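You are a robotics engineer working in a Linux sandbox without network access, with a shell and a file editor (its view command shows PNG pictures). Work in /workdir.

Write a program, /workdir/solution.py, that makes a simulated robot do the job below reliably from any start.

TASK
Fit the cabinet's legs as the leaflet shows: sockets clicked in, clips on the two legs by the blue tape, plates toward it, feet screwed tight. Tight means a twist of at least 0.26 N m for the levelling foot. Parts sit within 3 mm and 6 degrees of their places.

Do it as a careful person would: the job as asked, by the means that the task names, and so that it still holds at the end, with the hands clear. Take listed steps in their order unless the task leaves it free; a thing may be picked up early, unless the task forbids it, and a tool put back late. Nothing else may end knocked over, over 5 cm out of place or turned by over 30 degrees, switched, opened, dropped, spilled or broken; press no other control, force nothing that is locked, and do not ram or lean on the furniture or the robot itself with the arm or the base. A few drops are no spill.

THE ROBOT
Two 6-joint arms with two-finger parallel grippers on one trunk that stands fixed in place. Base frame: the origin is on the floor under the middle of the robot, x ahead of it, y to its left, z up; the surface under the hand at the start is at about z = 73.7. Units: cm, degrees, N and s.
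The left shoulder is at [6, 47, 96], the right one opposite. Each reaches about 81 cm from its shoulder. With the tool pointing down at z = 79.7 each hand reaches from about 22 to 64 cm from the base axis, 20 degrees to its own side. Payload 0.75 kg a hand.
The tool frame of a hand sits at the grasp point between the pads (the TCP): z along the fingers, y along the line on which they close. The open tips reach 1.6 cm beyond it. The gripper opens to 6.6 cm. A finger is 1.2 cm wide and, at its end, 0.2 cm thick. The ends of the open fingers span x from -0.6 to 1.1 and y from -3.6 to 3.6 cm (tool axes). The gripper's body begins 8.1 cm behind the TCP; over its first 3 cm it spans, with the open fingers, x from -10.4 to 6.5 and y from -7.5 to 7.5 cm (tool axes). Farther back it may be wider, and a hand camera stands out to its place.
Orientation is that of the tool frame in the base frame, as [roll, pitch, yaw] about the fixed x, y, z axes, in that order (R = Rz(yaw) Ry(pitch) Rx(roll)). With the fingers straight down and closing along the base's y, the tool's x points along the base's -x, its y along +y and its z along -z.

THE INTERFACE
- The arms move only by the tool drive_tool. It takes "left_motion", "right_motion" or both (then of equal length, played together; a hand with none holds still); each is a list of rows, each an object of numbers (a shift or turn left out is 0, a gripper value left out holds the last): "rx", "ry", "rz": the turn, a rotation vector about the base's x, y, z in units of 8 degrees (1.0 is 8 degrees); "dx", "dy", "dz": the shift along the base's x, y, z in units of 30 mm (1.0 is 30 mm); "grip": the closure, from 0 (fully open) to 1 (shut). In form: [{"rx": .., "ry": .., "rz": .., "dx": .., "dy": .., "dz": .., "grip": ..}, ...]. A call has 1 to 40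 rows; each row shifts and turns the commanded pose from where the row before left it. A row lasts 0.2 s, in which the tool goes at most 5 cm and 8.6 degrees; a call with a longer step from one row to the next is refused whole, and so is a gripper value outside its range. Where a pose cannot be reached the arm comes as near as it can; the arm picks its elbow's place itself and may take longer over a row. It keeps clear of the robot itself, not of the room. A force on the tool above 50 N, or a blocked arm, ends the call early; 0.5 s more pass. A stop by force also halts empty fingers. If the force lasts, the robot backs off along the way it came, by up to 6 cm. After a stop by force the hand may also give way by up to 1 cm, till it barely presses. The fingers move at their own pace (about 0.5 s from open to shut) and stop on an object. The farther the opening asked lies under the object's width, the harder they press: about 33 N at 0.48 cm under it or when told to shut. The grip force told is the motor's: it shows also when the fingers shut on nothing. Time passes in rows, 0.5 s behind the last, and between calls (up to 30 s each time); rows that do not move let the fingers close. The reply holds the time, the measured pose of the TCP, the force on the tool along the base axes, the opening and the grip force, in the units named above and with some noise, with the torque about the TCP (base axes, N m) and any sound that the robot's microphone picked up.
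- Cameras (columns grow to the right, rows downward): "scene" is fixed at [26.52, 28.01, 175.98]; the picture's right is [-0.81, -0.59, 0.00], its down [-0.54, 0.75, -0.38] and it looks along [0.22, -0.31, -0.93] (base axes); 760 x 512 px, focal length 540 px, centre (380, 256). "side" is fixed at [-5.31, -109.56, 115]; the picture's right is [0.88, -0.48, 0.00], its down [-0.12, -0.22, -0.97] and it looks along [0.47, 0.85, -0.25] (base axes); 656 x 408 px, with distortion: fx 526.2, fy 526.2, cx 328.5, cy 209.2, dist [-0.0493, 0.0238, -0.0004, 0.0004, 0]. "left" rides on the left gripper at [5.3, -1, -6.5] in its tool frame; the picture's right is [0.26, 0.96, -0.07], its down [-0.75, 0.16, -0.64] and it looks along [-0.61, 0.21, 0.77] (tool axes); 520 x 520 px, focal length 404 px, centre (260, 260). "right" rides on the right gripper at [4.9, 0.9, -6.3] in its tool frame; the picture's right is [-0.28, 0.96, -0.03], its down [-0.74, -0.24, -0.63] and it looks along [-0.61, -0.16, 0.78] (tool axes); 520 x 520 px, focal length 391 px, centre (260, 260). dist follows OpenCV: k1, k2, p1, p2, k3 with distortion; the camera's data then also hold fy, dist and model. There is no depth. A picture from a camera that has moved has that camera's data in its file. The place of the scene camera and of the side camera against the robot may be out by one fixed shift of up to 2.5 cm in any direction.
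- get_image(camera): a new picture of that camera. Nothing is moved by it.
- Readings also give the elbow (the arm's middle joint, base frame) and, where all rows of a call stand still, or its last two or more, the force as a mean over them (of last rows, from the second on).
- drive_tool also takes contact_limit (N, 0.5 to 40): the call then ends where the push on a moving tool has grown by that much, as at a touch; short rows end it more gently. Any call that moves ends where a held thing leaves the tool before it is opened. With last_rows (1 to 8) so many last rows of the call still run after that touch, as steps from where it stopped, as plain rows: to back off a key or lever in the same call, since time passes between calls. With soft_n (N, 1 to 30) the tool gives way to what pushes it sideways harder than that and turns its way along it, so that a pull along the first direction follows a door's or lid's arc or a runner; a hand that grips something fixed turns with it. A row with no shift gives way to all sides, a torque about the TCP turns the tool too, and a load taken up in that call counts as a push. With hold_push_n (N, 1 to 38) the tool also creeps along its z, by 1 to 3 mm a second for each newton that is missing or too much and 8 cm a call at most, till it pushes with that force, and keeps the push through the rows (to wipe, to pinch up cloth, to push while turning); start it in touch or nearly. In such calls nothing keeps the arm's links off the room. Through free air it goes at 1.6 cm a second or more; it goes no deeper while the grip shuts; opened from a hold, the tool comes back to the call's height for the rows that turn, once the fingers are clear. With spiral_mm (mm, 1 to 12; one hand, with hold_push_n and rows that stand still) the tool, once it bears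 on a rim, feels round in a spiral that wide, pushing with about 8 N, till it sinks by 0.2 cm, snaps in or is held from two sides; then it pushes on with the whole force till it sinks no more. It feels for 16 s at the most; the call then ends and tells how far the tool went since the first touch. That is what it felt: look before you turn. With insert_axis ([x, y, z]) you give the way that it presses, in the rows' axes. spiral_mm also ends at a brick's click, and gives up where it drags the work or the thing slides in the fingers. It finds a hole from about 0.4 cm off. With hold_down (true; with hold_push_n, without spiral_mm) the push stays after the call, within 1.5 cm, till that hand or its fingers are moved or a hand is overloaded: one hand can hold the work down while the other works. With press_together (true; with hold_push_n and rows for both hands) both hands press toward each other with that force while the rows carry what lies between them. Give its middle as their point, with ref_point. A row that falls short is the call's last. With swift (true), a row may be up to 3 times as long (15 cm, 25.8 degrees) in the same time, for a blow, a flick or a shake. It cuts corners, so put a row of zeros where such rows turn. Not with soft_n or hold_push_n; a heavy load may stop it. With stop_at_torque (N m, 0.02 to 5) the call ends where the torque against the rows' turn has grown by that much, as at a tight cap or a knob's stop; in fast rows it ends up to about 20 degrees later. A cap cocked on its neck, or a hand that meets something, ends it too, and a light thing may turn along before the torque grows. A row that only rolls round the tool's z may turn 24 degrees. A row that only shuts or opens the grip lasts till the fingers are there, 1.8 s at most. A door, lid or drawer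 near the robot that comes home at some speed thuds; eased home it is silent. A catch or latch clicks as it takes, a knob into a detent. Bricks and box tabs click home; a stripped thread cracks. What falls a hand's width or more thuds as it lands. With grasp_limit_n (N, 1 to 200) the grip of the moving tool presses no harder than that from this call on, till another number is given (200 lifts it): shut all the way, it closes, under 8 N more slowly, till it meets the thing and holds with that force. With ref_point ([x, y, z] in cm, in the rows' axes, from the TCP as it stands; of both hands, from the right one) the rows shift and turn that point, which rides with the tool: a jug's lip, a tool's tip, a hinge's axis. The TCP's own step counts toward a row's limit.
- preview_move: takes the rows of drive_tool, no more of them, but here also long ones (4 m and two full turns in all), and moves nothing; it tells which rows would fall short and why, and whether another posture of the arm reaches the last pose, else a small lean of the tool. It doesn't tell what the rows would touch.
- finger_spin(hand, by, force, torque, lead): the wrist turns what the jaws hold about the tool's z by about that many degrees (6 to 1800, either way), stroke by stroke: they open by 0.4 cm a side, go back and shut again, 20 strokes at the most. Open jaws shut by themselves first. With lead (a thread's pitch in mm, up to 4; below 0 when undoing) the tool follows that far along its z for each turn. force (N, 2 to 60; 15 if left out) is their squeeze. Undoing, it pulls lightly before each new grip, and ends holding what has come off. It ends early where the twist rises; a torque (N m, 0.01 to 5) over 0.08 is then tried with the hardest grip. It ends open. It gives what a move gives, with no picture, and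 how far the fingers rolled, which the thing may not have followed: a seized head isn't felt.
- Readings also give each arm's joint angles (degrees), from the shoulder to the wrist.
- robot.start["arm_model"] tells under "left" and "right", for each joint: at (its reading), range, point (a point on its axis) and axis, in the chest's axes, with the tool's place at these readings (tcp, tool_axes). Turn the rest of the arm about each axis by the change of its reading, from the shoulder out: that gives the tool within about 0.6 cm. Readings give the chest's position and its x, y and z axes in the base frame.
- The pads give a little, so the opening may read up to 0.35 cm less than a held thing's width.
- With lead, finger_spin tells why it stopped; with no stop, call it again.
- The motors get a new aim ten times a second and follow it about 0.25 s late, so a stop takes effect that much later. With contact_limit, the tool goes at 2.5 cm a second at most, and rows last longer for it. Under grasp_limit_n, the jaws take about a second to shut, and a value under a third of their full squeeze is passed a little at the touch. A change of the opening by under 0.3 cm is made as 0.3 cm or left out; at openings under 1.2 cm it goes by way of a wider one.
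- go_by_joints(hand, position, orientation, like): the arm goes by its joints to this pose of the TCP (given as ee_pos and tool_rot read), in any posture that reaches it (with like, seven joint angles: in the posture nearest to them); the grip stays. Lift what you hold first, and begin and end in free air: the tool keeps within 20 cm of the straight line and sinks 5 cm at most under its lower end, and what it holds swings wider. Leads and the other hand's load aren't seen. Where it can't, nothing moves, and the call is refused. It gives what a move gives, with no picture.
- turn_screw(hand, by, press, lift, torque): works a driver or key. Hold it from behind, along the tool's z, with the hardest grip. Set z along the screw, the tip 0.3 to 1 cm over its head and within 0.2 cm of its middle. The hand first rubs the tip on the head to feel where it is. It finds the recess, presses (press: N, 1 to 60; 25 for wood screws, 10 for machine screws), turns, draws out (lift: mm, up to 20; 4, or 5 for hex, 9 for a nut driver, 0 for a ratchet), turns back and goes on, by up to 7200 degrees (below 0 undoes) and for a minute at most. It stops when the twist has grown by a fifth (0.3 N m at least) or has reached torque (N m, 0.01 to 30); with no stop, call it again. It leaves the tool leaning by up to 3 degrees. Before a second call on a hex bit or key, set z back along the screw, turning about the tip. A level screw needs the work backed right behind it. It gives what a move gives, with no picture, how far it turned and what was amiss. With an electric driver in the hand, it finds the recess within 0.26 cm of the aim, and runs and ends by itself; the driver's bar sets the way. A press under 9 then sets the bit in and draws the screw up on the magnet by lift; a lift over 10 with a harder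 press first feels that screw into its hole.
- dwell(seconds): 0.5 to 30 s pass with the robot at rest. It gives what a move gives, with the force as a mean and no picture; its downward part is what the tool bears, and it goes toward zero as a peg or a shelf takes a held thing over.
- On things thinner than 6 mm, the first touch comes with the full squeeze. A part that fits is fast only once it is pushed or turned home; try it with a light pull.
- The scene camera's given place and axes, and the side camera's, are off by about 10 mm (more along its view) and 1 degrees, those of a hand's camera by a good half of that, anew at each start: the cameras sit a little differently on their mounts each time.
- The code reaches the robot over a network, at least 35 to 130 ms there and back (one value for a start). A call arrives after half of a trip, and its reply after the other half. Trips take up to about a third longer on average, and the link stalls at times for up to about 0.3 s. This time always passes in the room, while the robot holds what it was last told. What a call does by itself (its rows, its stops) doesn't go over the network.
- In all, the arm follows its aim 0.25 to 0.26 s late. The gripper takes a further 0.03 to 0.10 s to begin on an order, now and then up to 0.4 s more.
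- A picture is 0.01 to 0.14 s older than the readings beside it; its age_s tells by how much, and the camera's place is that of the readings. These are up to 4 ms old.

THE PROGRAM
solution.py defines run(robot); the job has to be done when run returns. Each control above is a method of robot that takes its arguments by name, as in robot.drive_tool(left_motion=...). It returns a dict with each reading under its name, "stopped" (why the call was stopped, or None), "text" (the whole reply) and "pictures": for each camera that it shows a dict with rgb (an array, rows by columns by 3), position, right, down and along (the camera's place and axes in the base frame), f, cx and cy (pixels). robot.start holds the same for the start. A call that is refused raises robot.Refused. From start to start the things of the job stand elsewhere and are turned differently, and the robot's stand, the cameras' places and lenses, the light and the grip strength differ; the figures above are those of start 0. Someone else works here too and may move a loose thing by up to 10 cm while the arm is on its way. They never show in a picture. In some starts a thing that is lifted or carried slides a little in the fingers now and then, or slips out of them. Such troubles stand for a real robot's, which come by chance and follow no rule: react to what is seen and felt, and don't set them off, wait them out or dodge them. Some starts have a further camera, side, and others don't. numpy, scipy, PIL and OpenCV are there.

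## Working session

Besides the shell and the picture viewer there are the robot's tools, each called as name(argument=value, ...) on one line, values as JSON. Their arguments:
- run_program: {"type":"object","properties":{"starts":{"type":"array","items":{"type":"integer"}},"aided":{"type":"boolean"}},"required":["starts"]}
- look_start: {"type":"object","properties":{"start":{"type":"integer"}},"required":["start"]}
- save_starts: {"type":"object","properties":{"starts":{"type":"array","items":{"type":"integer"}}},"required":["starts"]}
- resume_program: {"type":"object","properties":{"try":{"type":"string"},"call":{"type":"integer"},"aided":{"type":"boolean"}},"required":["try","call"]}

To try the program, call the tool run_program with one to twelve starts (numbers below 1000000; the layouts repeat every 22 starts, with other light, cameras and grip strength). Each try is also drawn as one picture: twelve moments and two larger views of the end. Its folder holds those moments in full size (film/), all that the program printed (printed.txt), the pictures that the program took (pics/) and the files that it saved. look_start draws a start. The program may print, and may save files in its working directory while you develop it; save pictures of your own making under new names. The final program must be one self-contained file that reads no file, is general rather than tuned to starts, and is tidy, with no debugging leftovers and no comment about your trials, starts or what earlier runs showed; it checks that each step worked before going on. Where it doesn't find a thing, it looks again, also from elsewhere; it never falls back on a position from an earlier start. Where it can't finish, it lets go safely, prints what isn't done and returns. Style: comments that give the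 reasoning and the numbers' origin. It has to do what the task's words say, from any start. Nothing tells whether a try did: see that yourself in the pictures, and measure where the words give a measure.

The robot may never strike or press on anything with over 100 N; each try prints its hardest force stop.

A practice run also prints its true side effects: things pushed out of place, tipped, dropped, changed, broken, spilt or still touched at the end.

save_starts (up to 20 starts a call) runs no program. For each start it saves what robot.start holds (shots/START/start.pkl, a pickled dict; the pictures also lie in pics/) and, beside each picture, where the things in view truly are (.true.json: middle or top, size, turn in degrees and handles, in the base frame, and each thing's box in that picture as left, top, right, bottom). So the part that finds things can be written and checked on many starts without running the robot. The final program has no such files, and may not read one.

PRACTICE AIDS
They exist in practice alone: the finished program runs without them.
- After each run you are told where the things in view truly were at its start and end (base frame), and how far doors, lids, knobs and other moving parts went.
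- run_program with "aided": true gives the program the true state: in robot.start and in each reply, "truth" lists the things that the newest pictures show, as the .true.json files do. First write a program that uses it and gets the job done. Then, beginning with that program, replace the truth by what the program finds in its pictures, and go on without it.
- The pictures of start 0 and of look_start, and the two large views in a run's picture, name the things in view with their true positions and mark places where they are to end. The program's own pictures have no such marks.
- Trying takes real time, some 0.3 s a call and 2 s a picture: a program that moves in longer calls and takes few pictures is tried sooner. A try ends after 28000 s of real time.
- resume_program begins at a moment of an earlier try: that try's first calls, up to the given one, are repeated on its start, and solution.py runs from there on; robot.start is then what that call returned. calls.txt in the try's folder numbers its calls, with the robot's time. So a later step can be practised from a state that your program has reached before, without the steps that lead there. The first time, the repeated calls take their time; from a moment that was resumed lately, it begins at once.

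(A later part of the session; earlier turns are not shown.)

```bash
        """Where a part belongs, in the panel's frame."""
        height = {"socket": 0, "foot": self.shapes["socket"].height + self.shapes["leg"].height}
        return frame(np.array(CORNERS[corner]) * self.scale + UP * height.get(kind, self.shapes["socket"].height))

    def standing(self, kind, place, yaw):
        """A loose part upright at this place: in its block, or else on its stem."""
        board = next((board for board in self.boards if board.outside(place) < 0), None)
        sunk = board is not None and board.kind == HOMES.get(kind)
        level = (board.place[2] if board else self.table) + (0 if sunk else self.shapes[kind].stem)
        return Thing(self.shapes[kind], upright([*place[:2], level], yaw), sunk)

    # Getting about

    def travel(self, arm, goal, grip=None):
        """Goes up, over everything near the way, and down to the goal, with the other arm out of the way."""
        for other in self.arms:
            if other is not arm and norm(other.tool[:3, 3] - self.rest(other)[:3, 3]) > 6:
                self.fly(other, self.rest(other))
        self.fly(arm, goal, grip)

    def fly(self, arm, goal, grip=None):
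        here = arm.tool
        way = np.linspace(here[:2, 3], goal[:2, 3], 30)
        tops = [part.top[2] for part in self.parts() if norm(way - part.place[:2], axis=1).min() < 11]
        hang = norm(carry(arm.load.pose, -UP * arm.load.shape.stem)) if arm.load else 2.0
        level = max(tops + [TABLE_GUESS + 4]) + hang + 2.5
        if norm(way[-1] - way[0]) < 1.5:
            level = 0
        first, last = (arm.eased(raised(pose, max(level - pose[2, 3], 0))) for pose in (here, goal))
        arm.move(*arm.sweep(first, last), arm.eased(goal), pace=3.5 if arm.load else 4.3, grip=grip)

    @staticmethod
    def rest(arm):
        """Before its own shoulder, where it hides nothing from the scene camera."""
        return frame(arm.shoulder + [19, np.sign(arm.shoulder[1]) * 4, 5], DOWN)

    def park(self):
        for arm in self.arms:
            if arm.command is None:
                arm.back_off(3.0)
            if norm(arm.tool[:3, 3] - self.rest(arm)[:3, 3]) > 3:
                self.fly(arm, self.rest(arm))

    # Looking

    def view(self, arm, margin=0.06):
        return View(self.link.picture(arm.side), arm.tool @ arm.mount, finger_bodies(arm.tool, arm.gap, margin))

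    def calibrate(self):
        self.park()
        picture = self.link.picture("scene")
        scene = View(picture, camera_pose(picture))
        rough = panel_by_its_tape(scene)
        if rough is None:
            raise Trouble("the panel isn't to be seen")
        calibration = Calibration(self.arms, *rough)
        calibration.misses(calibration.values)
        for arm in self.arms:
            sights = 0
            for look in LOOKS:
                self.travel(arm, look_pose(arm, calibration.panel, look), OPENING)
                view = self.view(arm, 0.7)
                radius, turn = (10, 9) if sights == 0 else (5, 6)
                fit = find_panel(view, calibration.panel, radius, turn, (4, 4, 3, 4, 4, 5))
                log("cal", arm.side, look, fit, to_six(inv(calibration.panel.pose) @ fit.pose))  #DEV
                if fit.support > 0.85 and fit.count > 70:
                    calibration.add(arm, view, fit)
                    sights += 1
            if sights < 6:
                raise Trouble(f"the {arm.side} hand can't make out the panel")
        log("calibrated", calibration.values, calibration.misses(calibration.values)[41:].std())  #DEV
        if calibration.misses(calibration.values).std() > 3:
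            raise Trouble("the looks at the panel disagree")
        self.panel = calibration.panel
        self.shapes = make_shapes(self.scale)
        # With the panel known, the scene camera's own error shows.
        eye = scene.pose[:3, 3]
        pose = frame(eye + (rough[0][:3, 3] - eye) * self.scale / rough[1], rough[0][:3, :3])
        fit = Fit(scene, self.panel.at(pose), (3, 3, 3, 1, 1, 1), (4, 3, 2, 2))
        self.scene_pose = self.panel.pose @ inv(fit.pose) @ scene.pose

    def note_panel(self, pose):
        self.panel = self.panel.at(upright([*pose[:2, 3], self.panel.place[2]], yaw_of(pose)))

    def survey(self):
        """Finds the panel, the blocks and all loose parts anew, in the scene picture."""
        self.park()
        view = View(self.link.picture("scene"), self.scene_pose)
        self.loose = []
        fit = Fit(view, self.panel, PANEL_DOUBT, (4, 3, 2), self.parts())
        rough = panel_by_its_tape(view) if fit.support < 0.8 else None
        if rough:
            self.note_panel(rough[0])
            fit = Fit(view, self.panel, PANEL_DOUBT, (8, 5, 3, 2), self.parts())
        if fit.support < 0.6:
            raise Trouble("the panel isn't to be seen")
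        self.note_panel(fit.pose)
        if self.edge is None:
            self.edge = table_edge(view, self.table, self.panel)
        found = []
        for kind in ("socket", "clip", "leg", "foot"):  # a socket's hole is like a leg, a clip like a foot
            level = self.table + (BOARDS[HOMES[kind]][2] * self.scale if kind in HOMES else 0)
            for mark, thing in spot(view, Thing(self.shapes[kind], frame([np.mean(WORK_AREA), 0, level])), 66, 12):
                taken = any(norm((other.place - thing.place)[:2]) < 3.5 for other in found + self.parts())
                behind = view.read(view.mask([b for part in self.parts() for b in part.bodies]), view.project(thing.top))
                if mark > SURE[kind] and not taken and not behind and carry(inv(self.edge), thing.place)[0] > -2:
                    found.append(thing)
        self.blocks = {}
        for name in set(HOMES.values()):
            block = find_block(view, self.shapes[name], self.table, self.panel)
            if block:
                self.blocks[name] = block
        for thing in found:
            pixel, yaw = view.project(thing.top)[None], yaw_of(thing.pose)
            part = self.standing(thing.kind, thing.place, yaw)
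            if part.sunk:
                yaw = yaw_of(self.blocks[HOMES[thing.kind]].pose)
            self.loose.append(self.standing(thing.kind, view.on_level(pixel, part.top[2])[0], yaw))
        log("survey", self.edge[0, 3], yaw_of(self.edge), *self.boards, *self.loose)  #DEV

    def see_panel(self, view, others=()):
        """The panel's pose just as this view has it, so with the view's own small errors."""
        others = self.parts() + list(others)
        fit = Fit(view, self.panel, PANEL_DOUBT, (14, 8, 5, 3, 3), others)
        if fit.support < 0.8:
            fit = find_panel(view, self.panel, 3, 6, PANEL_DOUBT, others)
        log("  panel", fit, to_six(inv(self.panel.pose) @ fit.pose))  #DEV
        if fit.support < 0.7:
            raise Trouble("the panel isn't where it was")
        self.note_panel(fit.pose)
        return fit.pose

    def see_load(self, arm, view):
        """Finds how the part lies in the fingers, where it may have slid or swung."""
        load = arm.load.at(arm.tool @ arm.load.pose)
        up, across = load.pose[:3, 2], arm.tool[:3, 1]
        ahead = unit(np.cross(across, up))
        grip = frame(carry(load.pose, UP * GRIPS[load.kind][0] * self.scale), np.c_[ahead, np.cross(up, ahead), up])
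        doubt = (0.3, 0.15, 0.3, 1.5, 4.0, 25.0 if load.kind == "leg" else 3.0)
        turns = range(-45, 45, 15) if load.kind == "leg" else [0]  # a leg's turn only shows at its tenon

        def best_fit(poses):
            return max((Fit(view, load.at(pose @ upright((0, 0, 0), turn)), doubt, (12, 8, 5, 3, 3),
                            about=pose @ inv(load.pose) @ grip) for pose in poses for turn in turns),
                       key=lambda fit: fit.closeness)

        fit = best_fit([load.pose])
        if fit.support < 0.85:
            swung = [load.at(grip @ frame(axes=rot_y(angle)) @ inv(grip) @ load.pose) for angle in range(-24, 25, 4)]
            slides = grid(1.5, 0.1) @ np.array([ahead, up, across])
            poses = [pose for guess in swung for pose in peaks(view, [guess], slides, 3.5, view.mask(view.cover), 1)]
            fit = max(fit, best_fit(poses or [load.pose]), key=lambda fit: fit.closeness)
        log("  load", fit, to_six(inv(grip) @ fit.pose @ inv(load.pose) @ grip), fit.thing)  #DEV
        if fit.support < 0.6:
            raise Trouble(f"the {load.kind} can't be made out in the fingers")
        arm.load = load.at(inv(arm.tool) @ fit.pose)
        view.cover += fit.thing.bodies


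EOF
cat >> src/45_finding.py <<'EOF'
def find_block(view, shape, table, panel):
    """One of the wooden blocks that the parts come in, or None."""
    middle = [np.mean(WORK_AREA), 0, table + BOARDS[shape.name][2] * shape.scale]
    hidden = view.mask([slab(panel.pose, *PANEL[:2] * shape.scale)], 3)
    shifts = np.array([shift for shift in grid(62, 1.0) if abs(shift[0]) < 25])
    guesses = [Thing(shape, upright(middle, yaw)) for yaw in range(0, 180, 5)]
    poses = peaks(view, guesses, shifts, 3.5, hidden, 3)
    # The socket block is only 1 cm longer than wide, so the quarter turn is tried again at full sharpness.
    blocks = [Fit(view, Thing(shape, turned(pose, pose[:3, 3], turn)), (1, 1, 0.1, 0.1, 0.1, 4), (6, 4, 3, 2)).thing
              for pose in poses for turn in (0, 90)]
    marks = [scores(view, block, np.zeros((1, 3)), 1.0, hidden)[0] for block in blocks]
    log("  block", shape.name, np.array(marks))  #DEV
    return blocks[int(np.argmax(marks))] if max(marks, default=0) > 0.45 else None


EOF
python3 - <<'EOF'
s=open('/workdir/src/40_vision.py').read()
s=s.replace('''        self.thing, self.support, self.count, self.weight = thing.at(thing.pose), 0.0, 0, np.zeros((6, 6))
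''','''        self.thing, self.weight = thing.at(thing.pose), np.zeros((6, 6))
''').replace("self.support, self.count = 0.0, len(local)","self.support, self.closeness, self.count = 0.0, 0.0, len(local)")
s=s.replace('''            self.debug =''','''            self.closeness = float(np.mean(found / (1 + (misses / (0.7 + rough)) ** 2)))
            self.debug =''').replace('''    and weight the inverse covariance of the pose in that frame."""''','''    closeness a finer measure of the same, and weight the inverse covariance of the pose in that frame."""''')
open('/workdir/src/40_vision.py','w').write(s)
EOF
cat > src/70_handling.py <<'EOF'
# ---------------------------------------------------------------------------
# Handling the parts
# ---------------------------------------------------------------------------

# Heights on each kind: where the pads should bear, and how low the fingertips may come
# (clear of the socket's flange, and of what the clip and the foot lie on).
GRIPS = {"socket": (1.75, 0.75), "leg": (5.7, 4.2), "clip": (1.05, 0.35), "foot": (0.95, 0.3)}
FINGER_REACH = 1.75  # beyond the TCP, at the openings used here
LEEWAY = 2.0  # how much wider than a part the fingers open
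LEANS = np.arange(0.0, 46.0, 4.0)
AZIMUTHS = np.arange(-180.0, 180.0, 10.0)
ATTITUDES = np.array([frame(axes=leaning(azimuth, lean)) for lean in LEANS for azimuth in AZIMUTHS])


def grasps(thing, attitudes=ATTITUDES):
    """Tool poses that hold an upright part. The fingers always close level, so a lean doesn't tip it."""
    bearing, lowest = np.array(GRIPS[thing.kind]) * thing.shape.scale
    poses, fingers = attitudes.copy(), attitudes[..., :3, 2]
    beyond = (bearing - lowest - 0.6 * norm(fingers[..., :2], axis=-1)) / -fingers[..., 2]
    poses[..., :3, 3] = carry(thing.pose, UP * bearing) + fingers * (beyond - FINGER_REACH)[..., None]
    return poses


def hand_points(opening):
    """Points on the hand's underside: the fingers, the cross that its body forms, the camera."""
    half, points = opening / 2, []
    for share in np.linspace(0, 1, 12):
        finger = oblong(-0.6 - 1.2 * share, 0.6 + 1.4 * share, half, half + 0.3 + 3.9 * share, 1.8 - 9.9 * share)
        points += [finger, finger * [1, -1, 1]]
    body = [oblong(-4, 4, -7.5, 7.5, -8.1), oblong(-10.4, 6.5, -2.5, 2.5, -8.1), oblong(4, 6.8, -2.3, 2.3, -5.4)]
    return np.vstack(points + [along(face, 1.2)[0] for face in body])


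def alike(thing, step=None):
    """The poses in which the part would sit just the same."""
    period = step or thing.shape.period or 15
    return np.array([thing.pose @ upright((0, 0, 0), turn) for turn in range(0, 360, period)])


class Hands(Bench):
    # Planning

    def room(self, pose, part):
        """How far the open hand, at this pose on the part, stays from everything else."""
        points = carry(pose, hand_points(min(part.shape.waist + LEEWAY, OPENING)))
        gaps = [np.maximum(norm((points - other.place)[:, :2], axis=1) - other.shape.radius, points[:, 2] - other.top[2])
                for other in self.parts(but_near=part.place)]
        gaps += [np.maximum(board.outside(points), points[:, 2] - board.place[2])
                 for board in self.boards if board.outside(part.place) > 0]
        return min([gap.min() for gap in gaps] + [9.0])

    def grasp_costs(self, arm, part, goal=None):
        """All grasps of the part, and their strain at the pick and, if there is one, at the goal."""
        poses = grasps(part)
        lift = frame(UP * 2.5)  # the way out of a hole or into one must be in reach, too
        costs = arm.strain(lift @ poses)
        if part.kind == "clip":  # the fingers must miss the plate
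            costs += np.where(np.abs(poses[:, :3, 1] @ part.pose[:3, 1]) < 0.45,
                              3 * (poses[:, :3, 1] @ part.pose[:3, 1]) ** 2, np.inf)
        if part.kind == "leg":  # from a plumb hand the camera can't see the tenon
            costs[poses[:, 2, 2] < -np.cos(np.radians(11))] = np.inf
        if goal is not None:
            lift = frame(UP * (self.way_in(part.kind) + 0.5))
            costs += 1.5 * arm.strain((lift @ alike(goal) @ inv(part.pose))[:, None] @ poses).min(axis=0)
        return poses, costs

    def best_grasp(self, arm, part, goal=None):
        """(cost, tool pose) of the easiest grasp that has room; the cost is infinite if there is none."""
        poses, costs = self.grasp_costs(arm, part, goal)
        best = np.inf, None
        for i in np.argsort(costs):
            if costs[i] >= best[0]:
                break
            room = self.room(poses[i], part)
            cost = costs[i] + 4 * max(1.0 - room, 0)
            if room > 0.1 and cost < best[0]:
                best = cost, poses[i]
        return best

    def way_in(self, kind):
        """How far a part sinks from its first touch to its seat."""
        return self.shapes["leg"].height if kind == "clip" else self.shapes[kind].stem

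    def tool_for(self, arm, goal, step=None):
        """The easiest tool pose that brings the load to the goal, or to a pose that is as good."""
        poses = alike(goal, step) @ inv(arm.load.pose)
        costs = arm.strain(frame(UP * 0.5) @ poses)
        if np.isinf(costs.min()):
            raise Trouble(f"the {goal.kind} can't be brought there as it is held")
        return poses[costs.argmin()]

    # Picking and setting down

    def close_look(self, arm, part, grasp):
        """Looks at a loose part from just over its grasp; if it isn't there, from higher up."""
        for height, radius in ((4.5, 1.5), (16.0, 13.0)):
            self.travel(arm, raised(grasp, height + (part.kind == "leg") * 1.5), OPENING)
            view, others = self.view(arm), self.parts(but_near=part.place)
            seen = [thing for mark, thing in spot(view, part, radius, 1 if radius < 2 else 5, others)
                    if mark > SURE[part.kind] - 0.15]
            if seen:
                thing = min(seen, key=lambda thing: norm(thing.place - part.place))
                if radius > 2 and part.sunk:
                    break  # its block has been moved, with all the others in it
                if part.kind == "socket":  # the square hole leaves a quarter turn open
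                    turn = yaw_of(part.pose) - yaw_of(thing.pose)
                    thing.pose = thing.pose @ upright((0, 0, 0), turn - wrap(turn, 90))
                log("  look", thing.place - part.place, thing)  #DEV
                return thing, radius < 2
        raise Trouble(f"the {part.kind} isn't where it was")

    def take_hold(self, arm, part, grasp):
        """From above the part: down round it, and shut."""
        above = raised(grasp, part.shape.height - GRIPS[part.kind][1] * self.scale + 0.8)
        arm.move(above, pace=2.5, grip=part.shape.waist + LEEWAY)
        arm.settle(above, 0.15, tries=3)
        arm.move(grasp, pace=1.0)
        arm.settle(grasp, 0.07, tries=4)
        if norm(arm.tool[:3, 3] - grasp[:3, 3]) > 0.5:
            raise Trouble(f"the fingers don't get round the {part.kind}")
        self.shut_on(arm, part)

    def shut_on(self, arm, part):
        arm.set_grip(0)
        if not self.holds(arm, part):
            arm.set_grip(OPENING)
            raise Trouble(f"the fingers missed the {part.kind}")

    @staticmethod
    def holds(arm, part):
        return -0.55 < arm.gap - part.shape.waist < 0.25  # the pads give by up to 0.35

    def pick(self, arm, part, goal=None):
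        for _ in range(4):
            grasp = self.best_grasp(arm, part, goal)[1]
            if grasp is None:
                break
            seen, near = self.close_look(arm, part, grasp)
            moved = self.standing(part.kind, seen.place, yaw_of(seen.pose))
            turn = abs(wrap(yaw_of(seen.pose) - yaw_of(part.pose))) if part.kind == "clip" else 0
            part.pose, part.sunk = (seen.pose, part.sunk) if near else (moved.pose, moved.sunk)
            grasp = grasps(part, grasp)
            if near and turn < 8 and arm.slack(raised(grasp, 2.5)) > 0:
                log("  grasp", arm, grasp)  #DEV
                self.take_hold(arm, part, grasp)
                self.loose.remove(part)
                pose = inv(arm.tool) @ part.pose
                pose[1, 3] -= carry(pose, UP * GRIPS[part.kind][0] * self.scale)[1]  # the fingers centre it
                arm.load = Thing(part.shape, pose, sunk=False)
                arm.relax()
                arm.move(raised(arm.tool, 2.5), pace=0.6)
                self.check_load(arm)
                return
        raise Trouble(f"the {arm.side} hand can't get at the {part.kind}")

    def check_load(self, arm):
        if arm.gap < 0.8:
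            kind, arm.load = arm.load.kind, None
            raise Trouble(f"the {kind} slipped out of the fingers")

    def let_go(self, arm, part):
        arm.relax()
        here = arm.tool
        arm.set_grip(part.shape.waist + LEEWAY - 0.5)
        arm.load = None
        arm.move(raised(here, 3.0), arm.eased(raised(here, 6.0)), pace=1.5)

    def set_down(self, arm, pose, step=None):
        """Stands the load on its stem."""
        goal = arm.load.at(pose)
        self.travel(arm, raised(self.tool_for(arm, goal, step), 4.0))
        self.check_load(arm)
        view = self.view(arm)
        self.see_load(arm, view)
        self.see_panel(view)
        tool = self.tool_for(arm, goal, step)
        arm.move(raised(tool, 0.4), pace=1.5)
        arm.settle(raised(tool, 0.4), 0.1, tries=3)
        arm.move(raised(tool, -0.1), pace=0.2)
        arm.push(raised(tool, -0.1), 2.0)
        log("  down", arm, tool)  #DEV
        here = arm.tool @ arm.load.pose
        part = self.standing(goal.kind, here[:3, 3], yaw_of(here))
        self.loose.append(part)
        self.let_go(arm, part)
        return part

    def hand_over(self, giver, part, taker, goal):
        """Stands a part on the panel where, and turned so that, the taker can best bring it to the goal."""
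        self.pick(giver, part)
        return self.set_down(giver, self.best_stand(giver, taker, goal), 360 if part.shape.period else None)

    def best_stand(self, giver, taker, goal):
        kind, best = giver.load.kind, (np.inf, None)
        for spot_on_panel in itertools.product((-5, -2.5, 0, 2.5, 5), (-10, -7, -3, 1, 5), [0]):
            place = carry(self.panel.pose, np.array(spot_on_panel) * self.scale)
            if any(norm((part.place - place)[:2]) < 8 for part in self.parts()):
                continue
            stands = alike(self.standing(kind, place, yaw_of(self.panel.pose)), 15)
            tools = stands @ inv(giver.load.pose)
            # Nearer the front, the print is behind the part, and a part that topples may fall off the table.
            costs = giver.strain(frame(UP * 1.0) @ tools) + 0.5 * (spot_on_panel[1] < -5)
            for i in np.argsort(costs)[:8]:
                part = giver.load.at(stands[i])
                if costs[i] < best[0]:
                    cost = costs[i] + self.grasp_costs(taker, part, goal)[1].min()
                    if cost < best[0] and self.room(tools[i], part) > 1.0:
                        best = min(best, (costs[i] + self.best_grasp(taker, part, goal)[0], stands[i]),
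                                   key=lambda pair: pair[0])
        if best[1] is None:
            raise Trouble(f"there is no place to stand the {kind}")
        return best[1]

    # Fitting

    def aim_load(self, arm, corner):
        """The tool pose at which the load first touches its hole. Both are taken from one picture,
        so that what is left of the arm's errors drops out."""
        kind = arm.load.kind
        mouth = raised(self.seat(kind, corner), self.way_in(kind))
        # From lower down, the load hides its hole.
        self.travel(arm, raised(self.tool_for(arm, arm.load.at(self.panel.pose @ mouth)), LOOK_HEIGHTS[kind]))
        self.check_load(arm)
        view = self.view(arm)
        self.see_load(arm, view)
        panel = self.see_panel(view)
        goal = upright(carry(panel, mouth[:3, 3]), yaw_of(panel))
        if kind in ("clip", "foot"):  # a leg has some play in its socket
            leg = self.fitted[corner]["leg"].at(panel @ self.seat("leg", corner))
            others = [part for part in self.parts() if part.kind != "leg"]
            fit = Fit(view, leg, (0.05, 0.05, 0.03, 1.5, 1.5, 0.1), others=others)
            log("  leg top", fit, fit.thing.top - leg.top)  #DEV
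            if fit.support > 0.6:
                goal = shifted(goal, fit.thing.top - leg.top)
        return self.tool_for(arm, arm.load.at(goal))

    def feel_in(self, arm, touch):
        """Sets the load on its hole and slides it in growing circles until it sinks. Tells whether it did.

        The push stays under 8 N: more would drag the loose panel or swing the part in the fingers."""
        tip = carry(arm.load.pose, -UP * arm.load.shape.stem)
        centre, sunk = carry(touch, tip), 0.17 if arm.load.kind == "foot" else 0.25
        arm.move(raised(touch, 2.0), raised(touch, 0.35), pace=2.0)
        arm.settle(raised(touch, 0.35), 0.04, tip)
        arm.move(raised(touch, -0.05), pace=0.2)
        log("  touch", arm, touch)  #DEV
        for radius in (0.0, 0.08, 0.16, 0.24, 0.32):
            circle = [turned(shifted(touch, toward(angle) * radius), centre, 12 * radius * toward(3 * angle)[1])
                      for angle in range(0, 421, 30)] if radius else [touch]
            arm.play(arm.track(circle, -UP * 4.0) + arm.track([touch, touch], -UP * 7.0))
            log("  circle", radius, arm, touch)  #DEV
            if centre[2] - carry(arm.tool, tip)[2] > sunk:
                return True
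        return False

    def press_home(self, arm, touch):
        """Pushes the entered load down to its seat; sockets and clips until they click."""
        kind = arm.load.kind
        floor = touch[2, 3] - self.way_in(kind)
        line = frame([*arm.tool[:2, 3], 0], touch[:3, :3])
        for _ in range(14):  # never more than 0.7 cm, or about 9 N, ahead of the part
            before = arm.tool[2, 3]
            if before < floor + 0.5:
                break
            arm.move(raised(line, before - 0.7), pace=0.5)
            if before - arm.tool[2, 3] < 0.2:
                break
        for force in (6, 12, 18, 24, 30, 36):  # push fits take up to 32 N
            arm.push(frame(arm.tool[:3, 3] - UP * 0.05, touch[:3, :3]), force)
            home = arm.tool[2, 3] < floor + 0.25
            log("  press", force, arm, raised(touch, -self.way_in(kind)), self.link.heard)  #DEV
            if force >= 18 and (home if kind == "leg" else self.clicked()):
                return True
        return False

    def clicked(self):
        return any(sound in self.link.heard for sound in ("snap", "click"))

    def check_seat(self, arm, kind, corner):
        """Looks at a fitted part from above and returns how far it is off its seat, in the panel's frame."""
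        view = self.view(arm)
        part = Thing(self.shapes[kind], self.panel.pose @ self.seat(kind, corner))
        panel = self.see_panel(view, [part])
        part.pose = panel @ self.seat(kind, corner)
        others = [other for other in self.parts() if other.kind != kind or norm(other.place - part.place) > 3]
        fit = Fit(view, part, (0.2, 0.2, 0.5, 1.5, 1.5, 6.0), (14, 8, 5, 3, 3), others)
        off = to_six(inv(part.pose) @ fit.pose)
        log("  seat", fit, off, fit.thing)  #DEV
        return off if fit.support > 0.55 else np.full(6, np.inf)

    def enter(self, arm, corner):
        """Gets the load's end into its hole, and returns the tool's pose at the first touch."""
        for _ in range(3):
            touch = self.aim_load(arm, corner)
            self.link.heard = ""
            if self.feel_in(arm, touch):
                return touch
            arm.relax()
            arm.move(raised(touch, 1.5), pace=0.6)
        raise Trouble(f"the {arm.load.kind} doesn't go in")


LOOK_HEIGHTS = {"socket": 8.0, "leg": 5.0, "clip": 6.0, "foot": 8.0}


EOF
cat > src/80_job.py <<'EOF'
# ---------------------------------------------------------------------------
# The job
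# ---------------------------------------------------------------------------

PITCH = 0.3  # of the foot's thread, cm a turn
# The twist read at the wrist when a foot counts as tight: the 0.26 N m asked for, the wrist's own
# friction (0.15 at most) and a margin. From about 0.8 N m on, the whole panel turns.
TIGHT = 0.55
PLUMB_REACH = 56.5  # from the shoulder, at which a plumb hand can still turn a foot
FRONT = ("front left", "front right")


class Job(Hands):
    def __init__(self, robot):
        super().__init__(robot)
        self.tight = set()

    # Sliding the panel

    def stretch(self, poses):
        """How far the corners lie from their arms' shoulders at these panel poses, at the worst."""
        return np.max([norm((poses @ self.seat("socket", corner))[..., :2, 3] - self.arm_for(corner).shoulder[:2], axis=-1)
                       for corner in CORNERS], axis=0)

    def free_way(self, goal):
        """Whether the panel can slide straight to the goal without coming near anything."""
        rims = [along(slab(block.pose, *BOARDS[name][:2] * self.scale), 0.5)[0] for name, block in self.blocks.items()]
        rims += [body for part in self.loose if self.panel.outside(part.place) > 0 for body in part.bodies]
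        points = np.vstack(rims + [np.zeros((1, 3))])
        gaps = [self.panel.at(between(self.panel.pose, goal, share)).outside(points).min()
                for share in np.linspace(0, 1, 9)]
        return min(gaps) > min(1.5, gaps[0] - 0.2)

    def poses_nearby(self):
        """Panel poses to choose from. The front holes, where the pressing is done, stay over the table."""
        poses = np.array([shifted(turned(self.panel.pose, self.panel.place, turn), shift)
                          for turn in range(-45, 46, 3) for shift in grid(22, 1.0)])
        holes = np.array([(inv(self.edge) @ poses @ self.seat("socket", corner))[:, 0, 3] for corner in FRONT])
        return poses[holes.min(axis=0) > 0.5]

    def effort(self, poses, start):
        """How far the panel's corners move between start and these poses, at the most."""
        corners = np.c_[slab(np.eye(4), *PANEL[:2] * self.scale), np.ones(4)].T
        return norm((poses - start) @ corners, axis=-2).max(axis=-1)

    def slide_to_best(self, poses, costs):
        goal = next((poses[i] for i in np.argsort(costs)[:3000] if self.free_way(poses[i])), self.panel.pose)
        log("slide", to_six(self.panel.pose), to_six(goal), self.stretch(goal))  #DEV
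        if self.effort(goal, self.panel.pose) > 1.5:
            self.slide(goal)

    def draw_near(self):
        """The back corners lie up to 76 cm from the shoulders, too far to work at; so the panel is drawn in."""
        self.survey()
        poses = self.poses_nearby()
        self.slide_to_best(poses, np.maximum(self.stretch(poses), PLUMB_REACH - 1)
                           + 0.05 * self.effort(poses, self.panel.pose))

    def put_back(self, home):
        self.survey()
        poses = np.concatenate([self.poses_nearby(), [home]])
        self.slide_to_best(poses, self.effort(poses, home))

    def slide(self, goal):
        """Both hands take what is topmost on the front corners, and slide the panel by it."""
        self.park()
        holds = []
        for arm, corner in zip(self.arms, FRONT):
            kind = next(kind for kind in ("foot", "leg", "socket") if kind in self.fitted[corner])
            handle = self.stack(corner)[kind]
            poses = grasps(handle)
            # Square to the panel, the two hands (15 cm wide, 25 cm apart) are clear of each other.
            skew = np.abs(poses[:, :3, 1] @ self.panel.pose[:3, 1])
            costs = arm.strain(poses) + arm.strain(goal @ inv(self.panel.pose) @ poses) + np.where(skew < 0.3, 0, np.inf)
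            if np.isinf(costs.min()):
                raise Trouble("the panel is out of reach")
            self.fly(arm, raised(poses[costs.argmin()], 6.0), OPENING)
            self.see_panel(self.view(arm))
            handle = self.stack(corner)[kind]
            self.tight.discard(corner)  # sliding the panel by a foot may undo it a little
            self.take_hold(arm, handle, grasps(handle, poses[costs.argmin()]))
            arm.relax()
            holds.append(inv(self.panel.pose) @ arm.tool)
        start, aim = self.panel.pose, goal
        for _ in range(3):  # the soft arms trail by a centimetre or two, so what is left is added on
            count = int(min(self.effort(aim, start) / 0.8 + 3, 40))
            way = [between(start, aim, share) for share in np.linspace(0, 1, count)]
            rows = [arm.rows(arm.track([pose @ hold for pose in way], -UP * 1.5)) for arm, hold in zip(self.arms, holds)]
            if self.link.call("drive_tool", left_motion=rows[0], right_motion=rows[1])["stopped"]:
                self.arms[0].command = self.arms[1].command = None
                raise Stopped("the panel doesn't slide")
            left, right = (arm.tool[:3, 3] for arm in self.arms)
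            yaw = heading(right - left) - heading((holds[1] - holds[0])[:3, 3])
            self.note_panel(upright((left + right - rot_z(yaw) @ (holds[0] + holds[1])[:3, 3]) / 2, yaw))
            log("  slid", to_six(inv(goal) @ self.panel.pose), *self.arms)  #DEV
            if self.effort(self.panel.pose, goal) < 0.6:
                break
            start, aim = aim, between(aim, goal @ inv(self.panel.pose) @ aim, min(1, 2 / self.effort(self.panel.pose, goal)))
        for arm in self.arms:
            arm.relax()
        for arm in self.arms:
            self.let_go(arm, Thing(self.shapes["foot"], goal))

    # Screwing

    @staticmethod
    def swing(arm, pose, axis, sense):
        """How far the hand can carry on round a plumb axis from this pose."""
        angles = np.arange(0, 330, 4.0)
        twist = wrap(heading(pose[:3, 1]) - 90 - arm.outward(axis)) + sense * angles
        possible = np.isfinite(arm.strain(np.array([turned(pose, axis, sense * a) for a in angles]), 180))
        return angles[max(np.argmin(possible & (sense * twist < 160)) - 1, 0)]

    def stroke_start(self, arm, foot):
        """The grasp from which the longest stroke begins. Out of plumb reach, a leaning hand circles the foot."""
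        best = 0, None
        for lean in (0, 10, 15, 20, 25, 30, 35):
            middle = raised(grasps(foot, frame(axes=leaning(arm.outward(foot.place), lean))), -0.3)
            half = min(self.swing(arm, middle, foot.place, sense) for sense in (1, -1))
            half = half if lean == 0 else min(half, 60)
            if half > best[0] + 4:
                best = half, turned(middle, foot.place, half)
        if best[1] is None:
            raise Trouble("the foot is out of reach")
        return best[1]

    def stroke(self, arm, foot, seat_level):
        """One clockwise stroke with the foot in the fingers. It ends early, and tells so, where the twist rises."""
        start, turned_by = arm.tool, 0.0
        length = self.swing(arm, start, foot.place, -1)
        angles = [0.0]
        while angles[-1] < length:
            # The stop comes 0.25 s late and the twist grows by 0.12 N m a degree, so the end is taken slowly.
            to_go = foot.place[2] - seat_level - angles[-1] / 360 * PITCH * self.scale
            angles.append(min(angles[-1] + (8.0 if to_go > 0.17 else 3.0), length))
        poses = [raised(turned(start, foot.place, -angle), -angle / 360 * PITCH * self.scale) for angle in angles]
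        try:
            arm.play(arm.track(poses, -UP * 3.0), stop_at_torque=0.25)
        except Stopped:
            pass
        turned_by = (heading(start[:3, 1]) - heading(arm.tool[:3, 1]) + 10) % 360 - 10
        foot.pose = shifted(foot.pose, carry(arm.tool @ inv(start), foot.place) - foot.place)
        log("  stroke", turned_by, foot.place - [0, 0, seat_level], arm, arm.command is None)  #DEV
        return arm.command is None

    def twist_tight(self, arm):
        """Turns on by single degrees and tells whether the twist reaches TIGHT."""
        for _ in range(12):
            arm.drive([{"dx": 0.0}] * 3)
            log("  twist", arm)  #DEV
            if arm.reading("torque")[2] >= TIGHT:
                return True
            arm.drive([{"rz": -1 / 8}])
        return False

    def screw(self, corner, foot=None):
        """Screws a foot down, stroke by stroke, until it is tight. If it is given, the hand holds it already."""
        arm, tight = self.arm_for(corner), False
        seat_level = carry(self.panel.pose, self.seat("foot", corner)[:3, 3])[2]
        if foot is None:
            foot = self.stack(corner)["foot"]
            middle = frame(axes=leaning(arm.outward(foot.place), 0))
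            self.travel(arm, raised(grasps(foot, middle), 5.0), OPENING)
            self.see_panel(self.view(arm))
            foot = self.stack(corner)["foot"]
            self.fly(arm, raised(self.stroke_start(arm, foot), 4.0))
            self.take_hold(arm, foot, self.stroke_start(arm, foot))
        axis = carry(self.panel.pose, self.seat("foot", corner)[:3, 3])
        for _ in range(40):
            stopped = self.stroke(arm, foot, seat_level)
            self.fitted[corner]["foot"] = foot.at(raised(self.seat("foot", corner), foot.place[2] - seat_level))
            if stopped:
                tight = self.twist_tight(arm)
                break
            axis[:2] += 0.5 * (foot.place - axis)[:2]  # the panel may creep
            foot.pose = upright([*axis[:2], max(foot.place[2], seat_level - 0.1)], 0)
            arm.relax()
            arm.set_grip(OPENING)
            here, start = arm.tool, self.stroke_start(arm, foot)
            back = (heading(start[:3, 1]) - heading(here[:3, 1]) + 20) % 360 - 20
            count = int(abs(back) / 16) + 3
            way = [turned(between(here, turned(start, axis, -back), min(3 * share, 1)), axis, back * share)
                   for share in np.linspace(0, 1, count)]
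            arm.play(arm.track(way + [start]), swift=True)
            arm.settle(start, 0.08, tries=3)
            self.shut_on(arm, foot)
        arm.set_grip(OPENING)
        arm.back_off()
        self.fly(arm, raised(grasps(foot, frame(axes=leaning(arm.outward(foot.place), 0))), 5.0))
        off = self.check_seat(arm, "foot", corner)
        if not tight or abs(off[2]) > 0.3:
            raise Trouble("the foot isn't tight" if not tight else "the foot sticks short of its seat")
        self.fitted[corner]["foot"] = foot.at(self.seat("foot", corner))
        self.tight.add(corner)

    # The steps

    def fetch(self, kind, corner):
        """Gets a part of this kind into the hand that serves the corner."""
        arm = self.arm_for(corner)
        goal = Thing(self.shapes[kind], self.panel.pose @ self.seat(kind, corner))
        parts = [part for part in self.loose if part.kind == kind]
        if not parts:
            raise Trouble(f"no loose {kind} is to be seen")
        cost, part = min(((self.best_grasp(arm, part, goal)[0], part) for part in parts), key=lambda pair: pair[0])
        if cost > 9:  # as much as a lean of 35 degrees at both ends
            offers = [(self.best_grasp(giver, part)[0], giver, part) for part in parts
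                      for giver in [min(self.arms, key=lambda arm: norm(arm.shoulder - part.place))]]
            # The awkward ones are handed over; that leaves the easy ones for the arm that fits them itself.
            cost, giver, part = min(offers, key=lambda offer: abs(offer[0] - 3.5))
            if np.isinf(cost):
                raise Trouble(f"no {kind} is within reach")
            part = self.hand_over(giver, part, arm, goal)
        self.pick(arm, part, goal)

    def fit(self, kind, corner):
        arm = self.arm_for(corner)
        if kind == "foot" and kind in self.fitted[corner]:
            return self.screw(corner)
        self.fetch(kind, corner)
        touch = self.enter(arm, corner)
        part = Thing(self.shapes[kind], arm.tool @ arm.load.pose)
        if kind == "foot":
            arm.load = None
            return self.screw(corner, part)
        if not self.press_home(arm, touch):
            raise Trouble(f"the {kind} doesn't go home")
        self.fitted[corner][kind] = part.at(self.seat(kind, corner))
        self.let_go(arm, part)
        off = self.check_seat(arm, kind, corner)
        if norm(off[:3]) > 0.5 and not self.clicked():
            del self.fitted[corner][kind]
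            raise Trouble(f"the {kind} doesn't sit right")

    def recover(self):
        """After any trouble: frees the hands, sets down what they hold, and looks at everything anew."""
        for arm in self.arms:
            if arm.load and arm.gap < 0.8:
                arm.load = None
            if arm.command is not None:
                arm.relax()
            if not arm.load:
                arm.set_grip(OPENING)
            if arm.command is None:
                arm.back_off(3.0)
        for arm in self.arms:
            if arm.load:
                self.set_down(arm, self.best_stand(arm, arm, None), 15)
        if self.panel:
            self.survey()

    def attempt(self, what, action, *arguments, tries=4):
        """Does a step, again after trouble. Tells whether it worked."""
        for count in range(tries):
            log("==", what, count)  #DEV
            try:
                if count or any(arm.load or arm.command is None for arm in self.arms):
                    self.recover()
                action(*arguments)
                return True
            except (Trouble, self.link.robot.Refused) as trouble:
                print(f"{what}: {trouble}")
        return False

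    def work(self):
        for arm in self.arms:
            arm.jump(arm.tool)
        if not (self.attempt("calibrating", self.calibrate) and self.attempt("looking round", self.survey)):
            return
        home = self.panel.pose
        for kind, corner in PLAN:
            if kind != "socket" and ("leg" if kind != "leg" else "socket") not in self.fitted[corner]:
                continue
            if (kind, corner) == PLAN[2]:
                self.attempt("drawing the panel near", self.draw_near)
            self.attempt(f"{corner} {kind}", self.fit, kind, corner)
        self.attempt("putting the panel back", self.put_back, home)
        for corner in FRONT:
            if "foot" in self.fitted[corner] and corner not in self.tight:
                self.attempt(f"{corner} foot", self.screw, corner)


# The front sockets come first, as they are the handles for sliding the panel. Otherwise each
# step begins on the side where its parts lie, and at the back, so that the hand needn't reach over.
PLAN = ([("socket", corner) for corner in CORNERS]
        + [("leg", corner) for corner in ("back right", "front right", "back left", "front left")]
        + [("clip", corner) for corner in FRONT]
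        + [("foot", corner) for corner in ("back right", "front right", "back left", "front left")])


def run(robot):
    job = Job(robot)
    job.work()
    job.attempt("clearing the hands", job.park, tries=2)
    undone = [f"{corner} {kind}" for kind, corner in PLAN
              if kind not in job.fitted[corner] or kind == "foot" and corner not in job.tight]
    print("Not done: " + ", ".join(undone) if undone else "All legs are fitted.")
EOF
cat > exp/hooks.py <<'EOF'


import pickle, time
np.set_printoptions(precision=2, suppress=True, linewidth=400)
DEV = dict(n=0, truth=None, link=None, view=None, t0=time.time())
KIND={'leg socket':'socket','cabinet leg':'leg','kick board clip':'clip','levelling foot':'foot','cabinet floor panel':'panel','leg block':'leg block','socket block':'socket block'}
def fmt(x):
    if isinstance(x, Fit):
        if DEV['view'] is not None and hasattr(x,'debug'): DEV['fits'].append(x.debug)
        return 'sup %.2f/%d' % (x.support, x.count)
    if isinstance(x, Arm):
        T=x.tool; DEV['tool']=T
        return '%s%s az %.0f ln %.0f sl %.1f Fz %.0f Tz %.2f gap %.2f' % (x.side[0], fmt(T[:3,3]), wrap(heading(T[:3,1])-90), 180-tilt_of(T), x.slack(T), x.reading('force')[2], x.reading('torque')[2], x.gap)
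    if isinstance(x, Thing):
        s='%s%s y%.0f t%.1f' % (x.kind, fmt(x.place), yaw_of(x.pose), tilt_of(x.pose))
        c=[t for t in DEV['truth'] or [] if KIND.get(t['name'])==x.kind]
        if c:
            mid=carry(x.pose,[0,-.42*x.shape.scale*(x.kind=='clip'),(x.shape.height-x.shape.stem)/2-(BOARDS[x.kind][2]/2*x.shape.scale if x.kind in BOARDS else 0)])
            t=min(c,key=lambda t:norm(t['centre']-mid)); s+=' (err%s y%.0f T%d)'%(fmt(mid-t['centre']),wrap(yaw_of(x.pose)-t['yaw'],x.shape.period or 1),t['tilt'])
        return s
    if isinstance(x, np.ndarray):
        if x.shape==(4,4): return 'off'+fmt(DEV['tool'][:3,3]-x[:3,3])+' goal az %.0f ln %.0f'%(wrap(heading(x[:3,1])-90),180-tilt_of(x))
        return '['+' '.join('%.2f'%v for v in x.ravel())+']'
    if isinstance(x, float): return '%.2f'%x
    return str(x)
LOG=open('log.txt','w')
def log(*a):
    LOG.write('%4.0f #%d c%d %s\n'%(DEV['link'].last['t'] if DEV['link'] else 0, DEV['n'], DEV.get('calls',0), ' '.join(fmt(x) for x in a))); LOG.flush()
def _flush():
    v=DEV['view']
    if v is not None: pickle.dump(dict(v,fits=DEV['fits']),open('p_%03d.pkl'%DEV['n'],'wb'))
def _picture(self, camera):
    _flush()
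    r=self.robot.get_image(camera=camera); DEV['n']+=1; DEV['calls']=DEV.get('calls',0)+1; DEV['truth']=r.get('truth'); p=r['pictures'][camera]; job=DEV['job']
    d=dict(p); d['rgb']=cv2.imencode('.png',p['rgb'])[1]; a={a.side:a for a in job.arms}.get(camera)
    d.update(cam=camera,truth=DEV['truth'],pose=a.tool@a.mount if a else job.scene_pose,tool=a and a.tool,gap=a and a.gap,load=a and a.load and (a.load.kind,a.load.pose),scale=job.panel and job.scale,
             things=job.panel and [(t.kind,t.pose,t.sunk) for t in job.boards+job.parts()])
    DEV['view']=d; DEV['fits']=[]
    return p
Link.picture=_picture
_call=Link.call
def _call2(self,control,**k):
    DEV['calls']=DEV.get('calls',0)+1; r=_call(self,control,**k)
    ex=[x for x in r['text'].split('\n') if not x.startswith(('left','right','chest','t:')) and 'snap' not in x and 'torque grew' not in x]
    if ex: log('  !!',ex)
    return r
Link.call=_call2
_init=Job.__init__
def _init2(self,robot): _init(self,robot); DEV['job']=self; DEV['link']=self.link
Job.__init__=_init2
_print=print
def print(*a): _print(*a); log('PRINT',*a); DEV['troubles']=DEV.get('troubles',0)+1; assert DEV['troubles']<=MAX_TROUBLES
MAX_TROUBLES=6
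_run=run
def run(robot):
    try: _run(robot)
    finally: _flush(); log('real',time.time()-DEV['t0'],'cpu',time.process_time())
EOF
cat > build.sh <<'EOF'
#!/bin/bash
# build.sh dev|final
cd /workdir
if [ "$1" = final ]; then cat src/*.py | grep -v '#DEV' > solution.py; else cat src/*.py exp/hooks.py $2 > solution.py; fi
python3 -m py_compile solution.py
EOF
chmod +x build.sh; sed -i "s/^np.set_printoptions/def log(*a): pass\nnp.set_printoptions/" dev.py
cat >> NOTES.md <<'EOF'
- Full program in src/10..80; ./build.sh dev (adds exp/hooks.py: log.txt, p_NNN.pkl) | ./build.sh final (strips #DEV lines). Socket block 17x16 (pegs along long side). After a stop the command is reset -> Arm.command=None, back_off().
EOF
cat > t6.py <<'EOF'
from t5 import *
for s in range(26):
    v,S,P,T,sc=scene(s); t0=time.time(); o=[]
    for n,k in (('socket block','leg socket'),('leg block','leg block')):
        b=find_block(v,S[n],P[2,3]-1.8*sc,Thing(S['panel'],P)); c=np.mean([t['centre'] for t in T[k]],0)
        o+=[b and ((b.place-c)[:2].round(1).tolist(),round(wrap(yaw_of(b.pose)-T[k][0]['yaw'],180)),round(float(scores(v,b,np.zeros((1,3)),1.,v.mask([]))[0]),2))]
    print(s,o,'%.1f'%(time.time()-t0),min(start(s)[h+'_ee_pos'][2] for h in('left','right')))
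EOF
python3 t6.py; ./build.sh dev
```

```text
0 [([0.1, -0.1], 0, 0.86), ([-0.1, 0.2], 0, 0.77)] 4.0 97.84
1 [([-2.2, -70.2], -57, 0.84), ([0.1, 0.1], 0, 0.87)] 3.4 103.69
2 [None, ([-4.4, 52.9], 82, 0.3)] 3.5 104.4
3 [([0.3, -0.1], -1, 0.88), ([-0.2, 0.1], -1, 0.84)] 2.9 99.63
4 [([-4.5, -65.1], -83, 0.7), ([0.3, 0.1], 1, 0.72)] 3.0 99.64
5 [([21.3, -102.2], -79, 0.46), ([22.5, -33.1], -4, 0.56)] 2.9 96.63
6 [([-0.1, -0.0], 0, 0.92), ([0.2, 0.1], 0, 0.8)] 3.6 104.75
7 [([0.2, -0.0], 0, 0.95), ([-0.3, 0.1], 0, 0.9)] 3.9 103.97
8 [([-0.1, -0.1], 0, 0.81), ([-0.0, 0.1], 0, 0.89)] 3.5 98.68Traceback (most recent call last):
  File "/workdir/t6.py", line 5, in <module>
    b=find_block(v,S[n],P[2,3]-1.8*sc,Thing(S['panel'],P)); c=np.mean([t['centre'] for t in T[k]],0)
                                                                                            ~^^^
KeyError: 'leg block'
```

```bash
cd /workdir && ls && wc -l src/*.py exp/hooks.py && cat build.sh
```

```text
__pycache__
base0.py
base1.py
build.sh
cal6.py
calfit.py
calstudy.py
dev.py
exp
kp.py
mont.py
mp.py
pics
runs
sag.py
shots
solution.py
src
start0
t1.py
t2.py
t3.py
t4.py
t5.py
t6.py
tools.py
v
  111 src/10_geometry.py
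  272 src/20_arm.py
  137 src/30_shapes.py
  199 src/40_vision.py
  119 src/45_finding.py
   59 src/50_calibration.py
  201 src/60_bench.py
  305 src/70_handling.py
  297 src/80_job.py
   57 exp/hooks.py
 1757 total
#!/bin/bash
# build.sh dev|final
cd /workdir
if [ "$1" = final ]; then cat src/*.py | grep -v '#DEV' > solution.py; else cat src/*.py exp/hooks.py $2 > solution.py; fi
python3 -m py_compile solution.py
```

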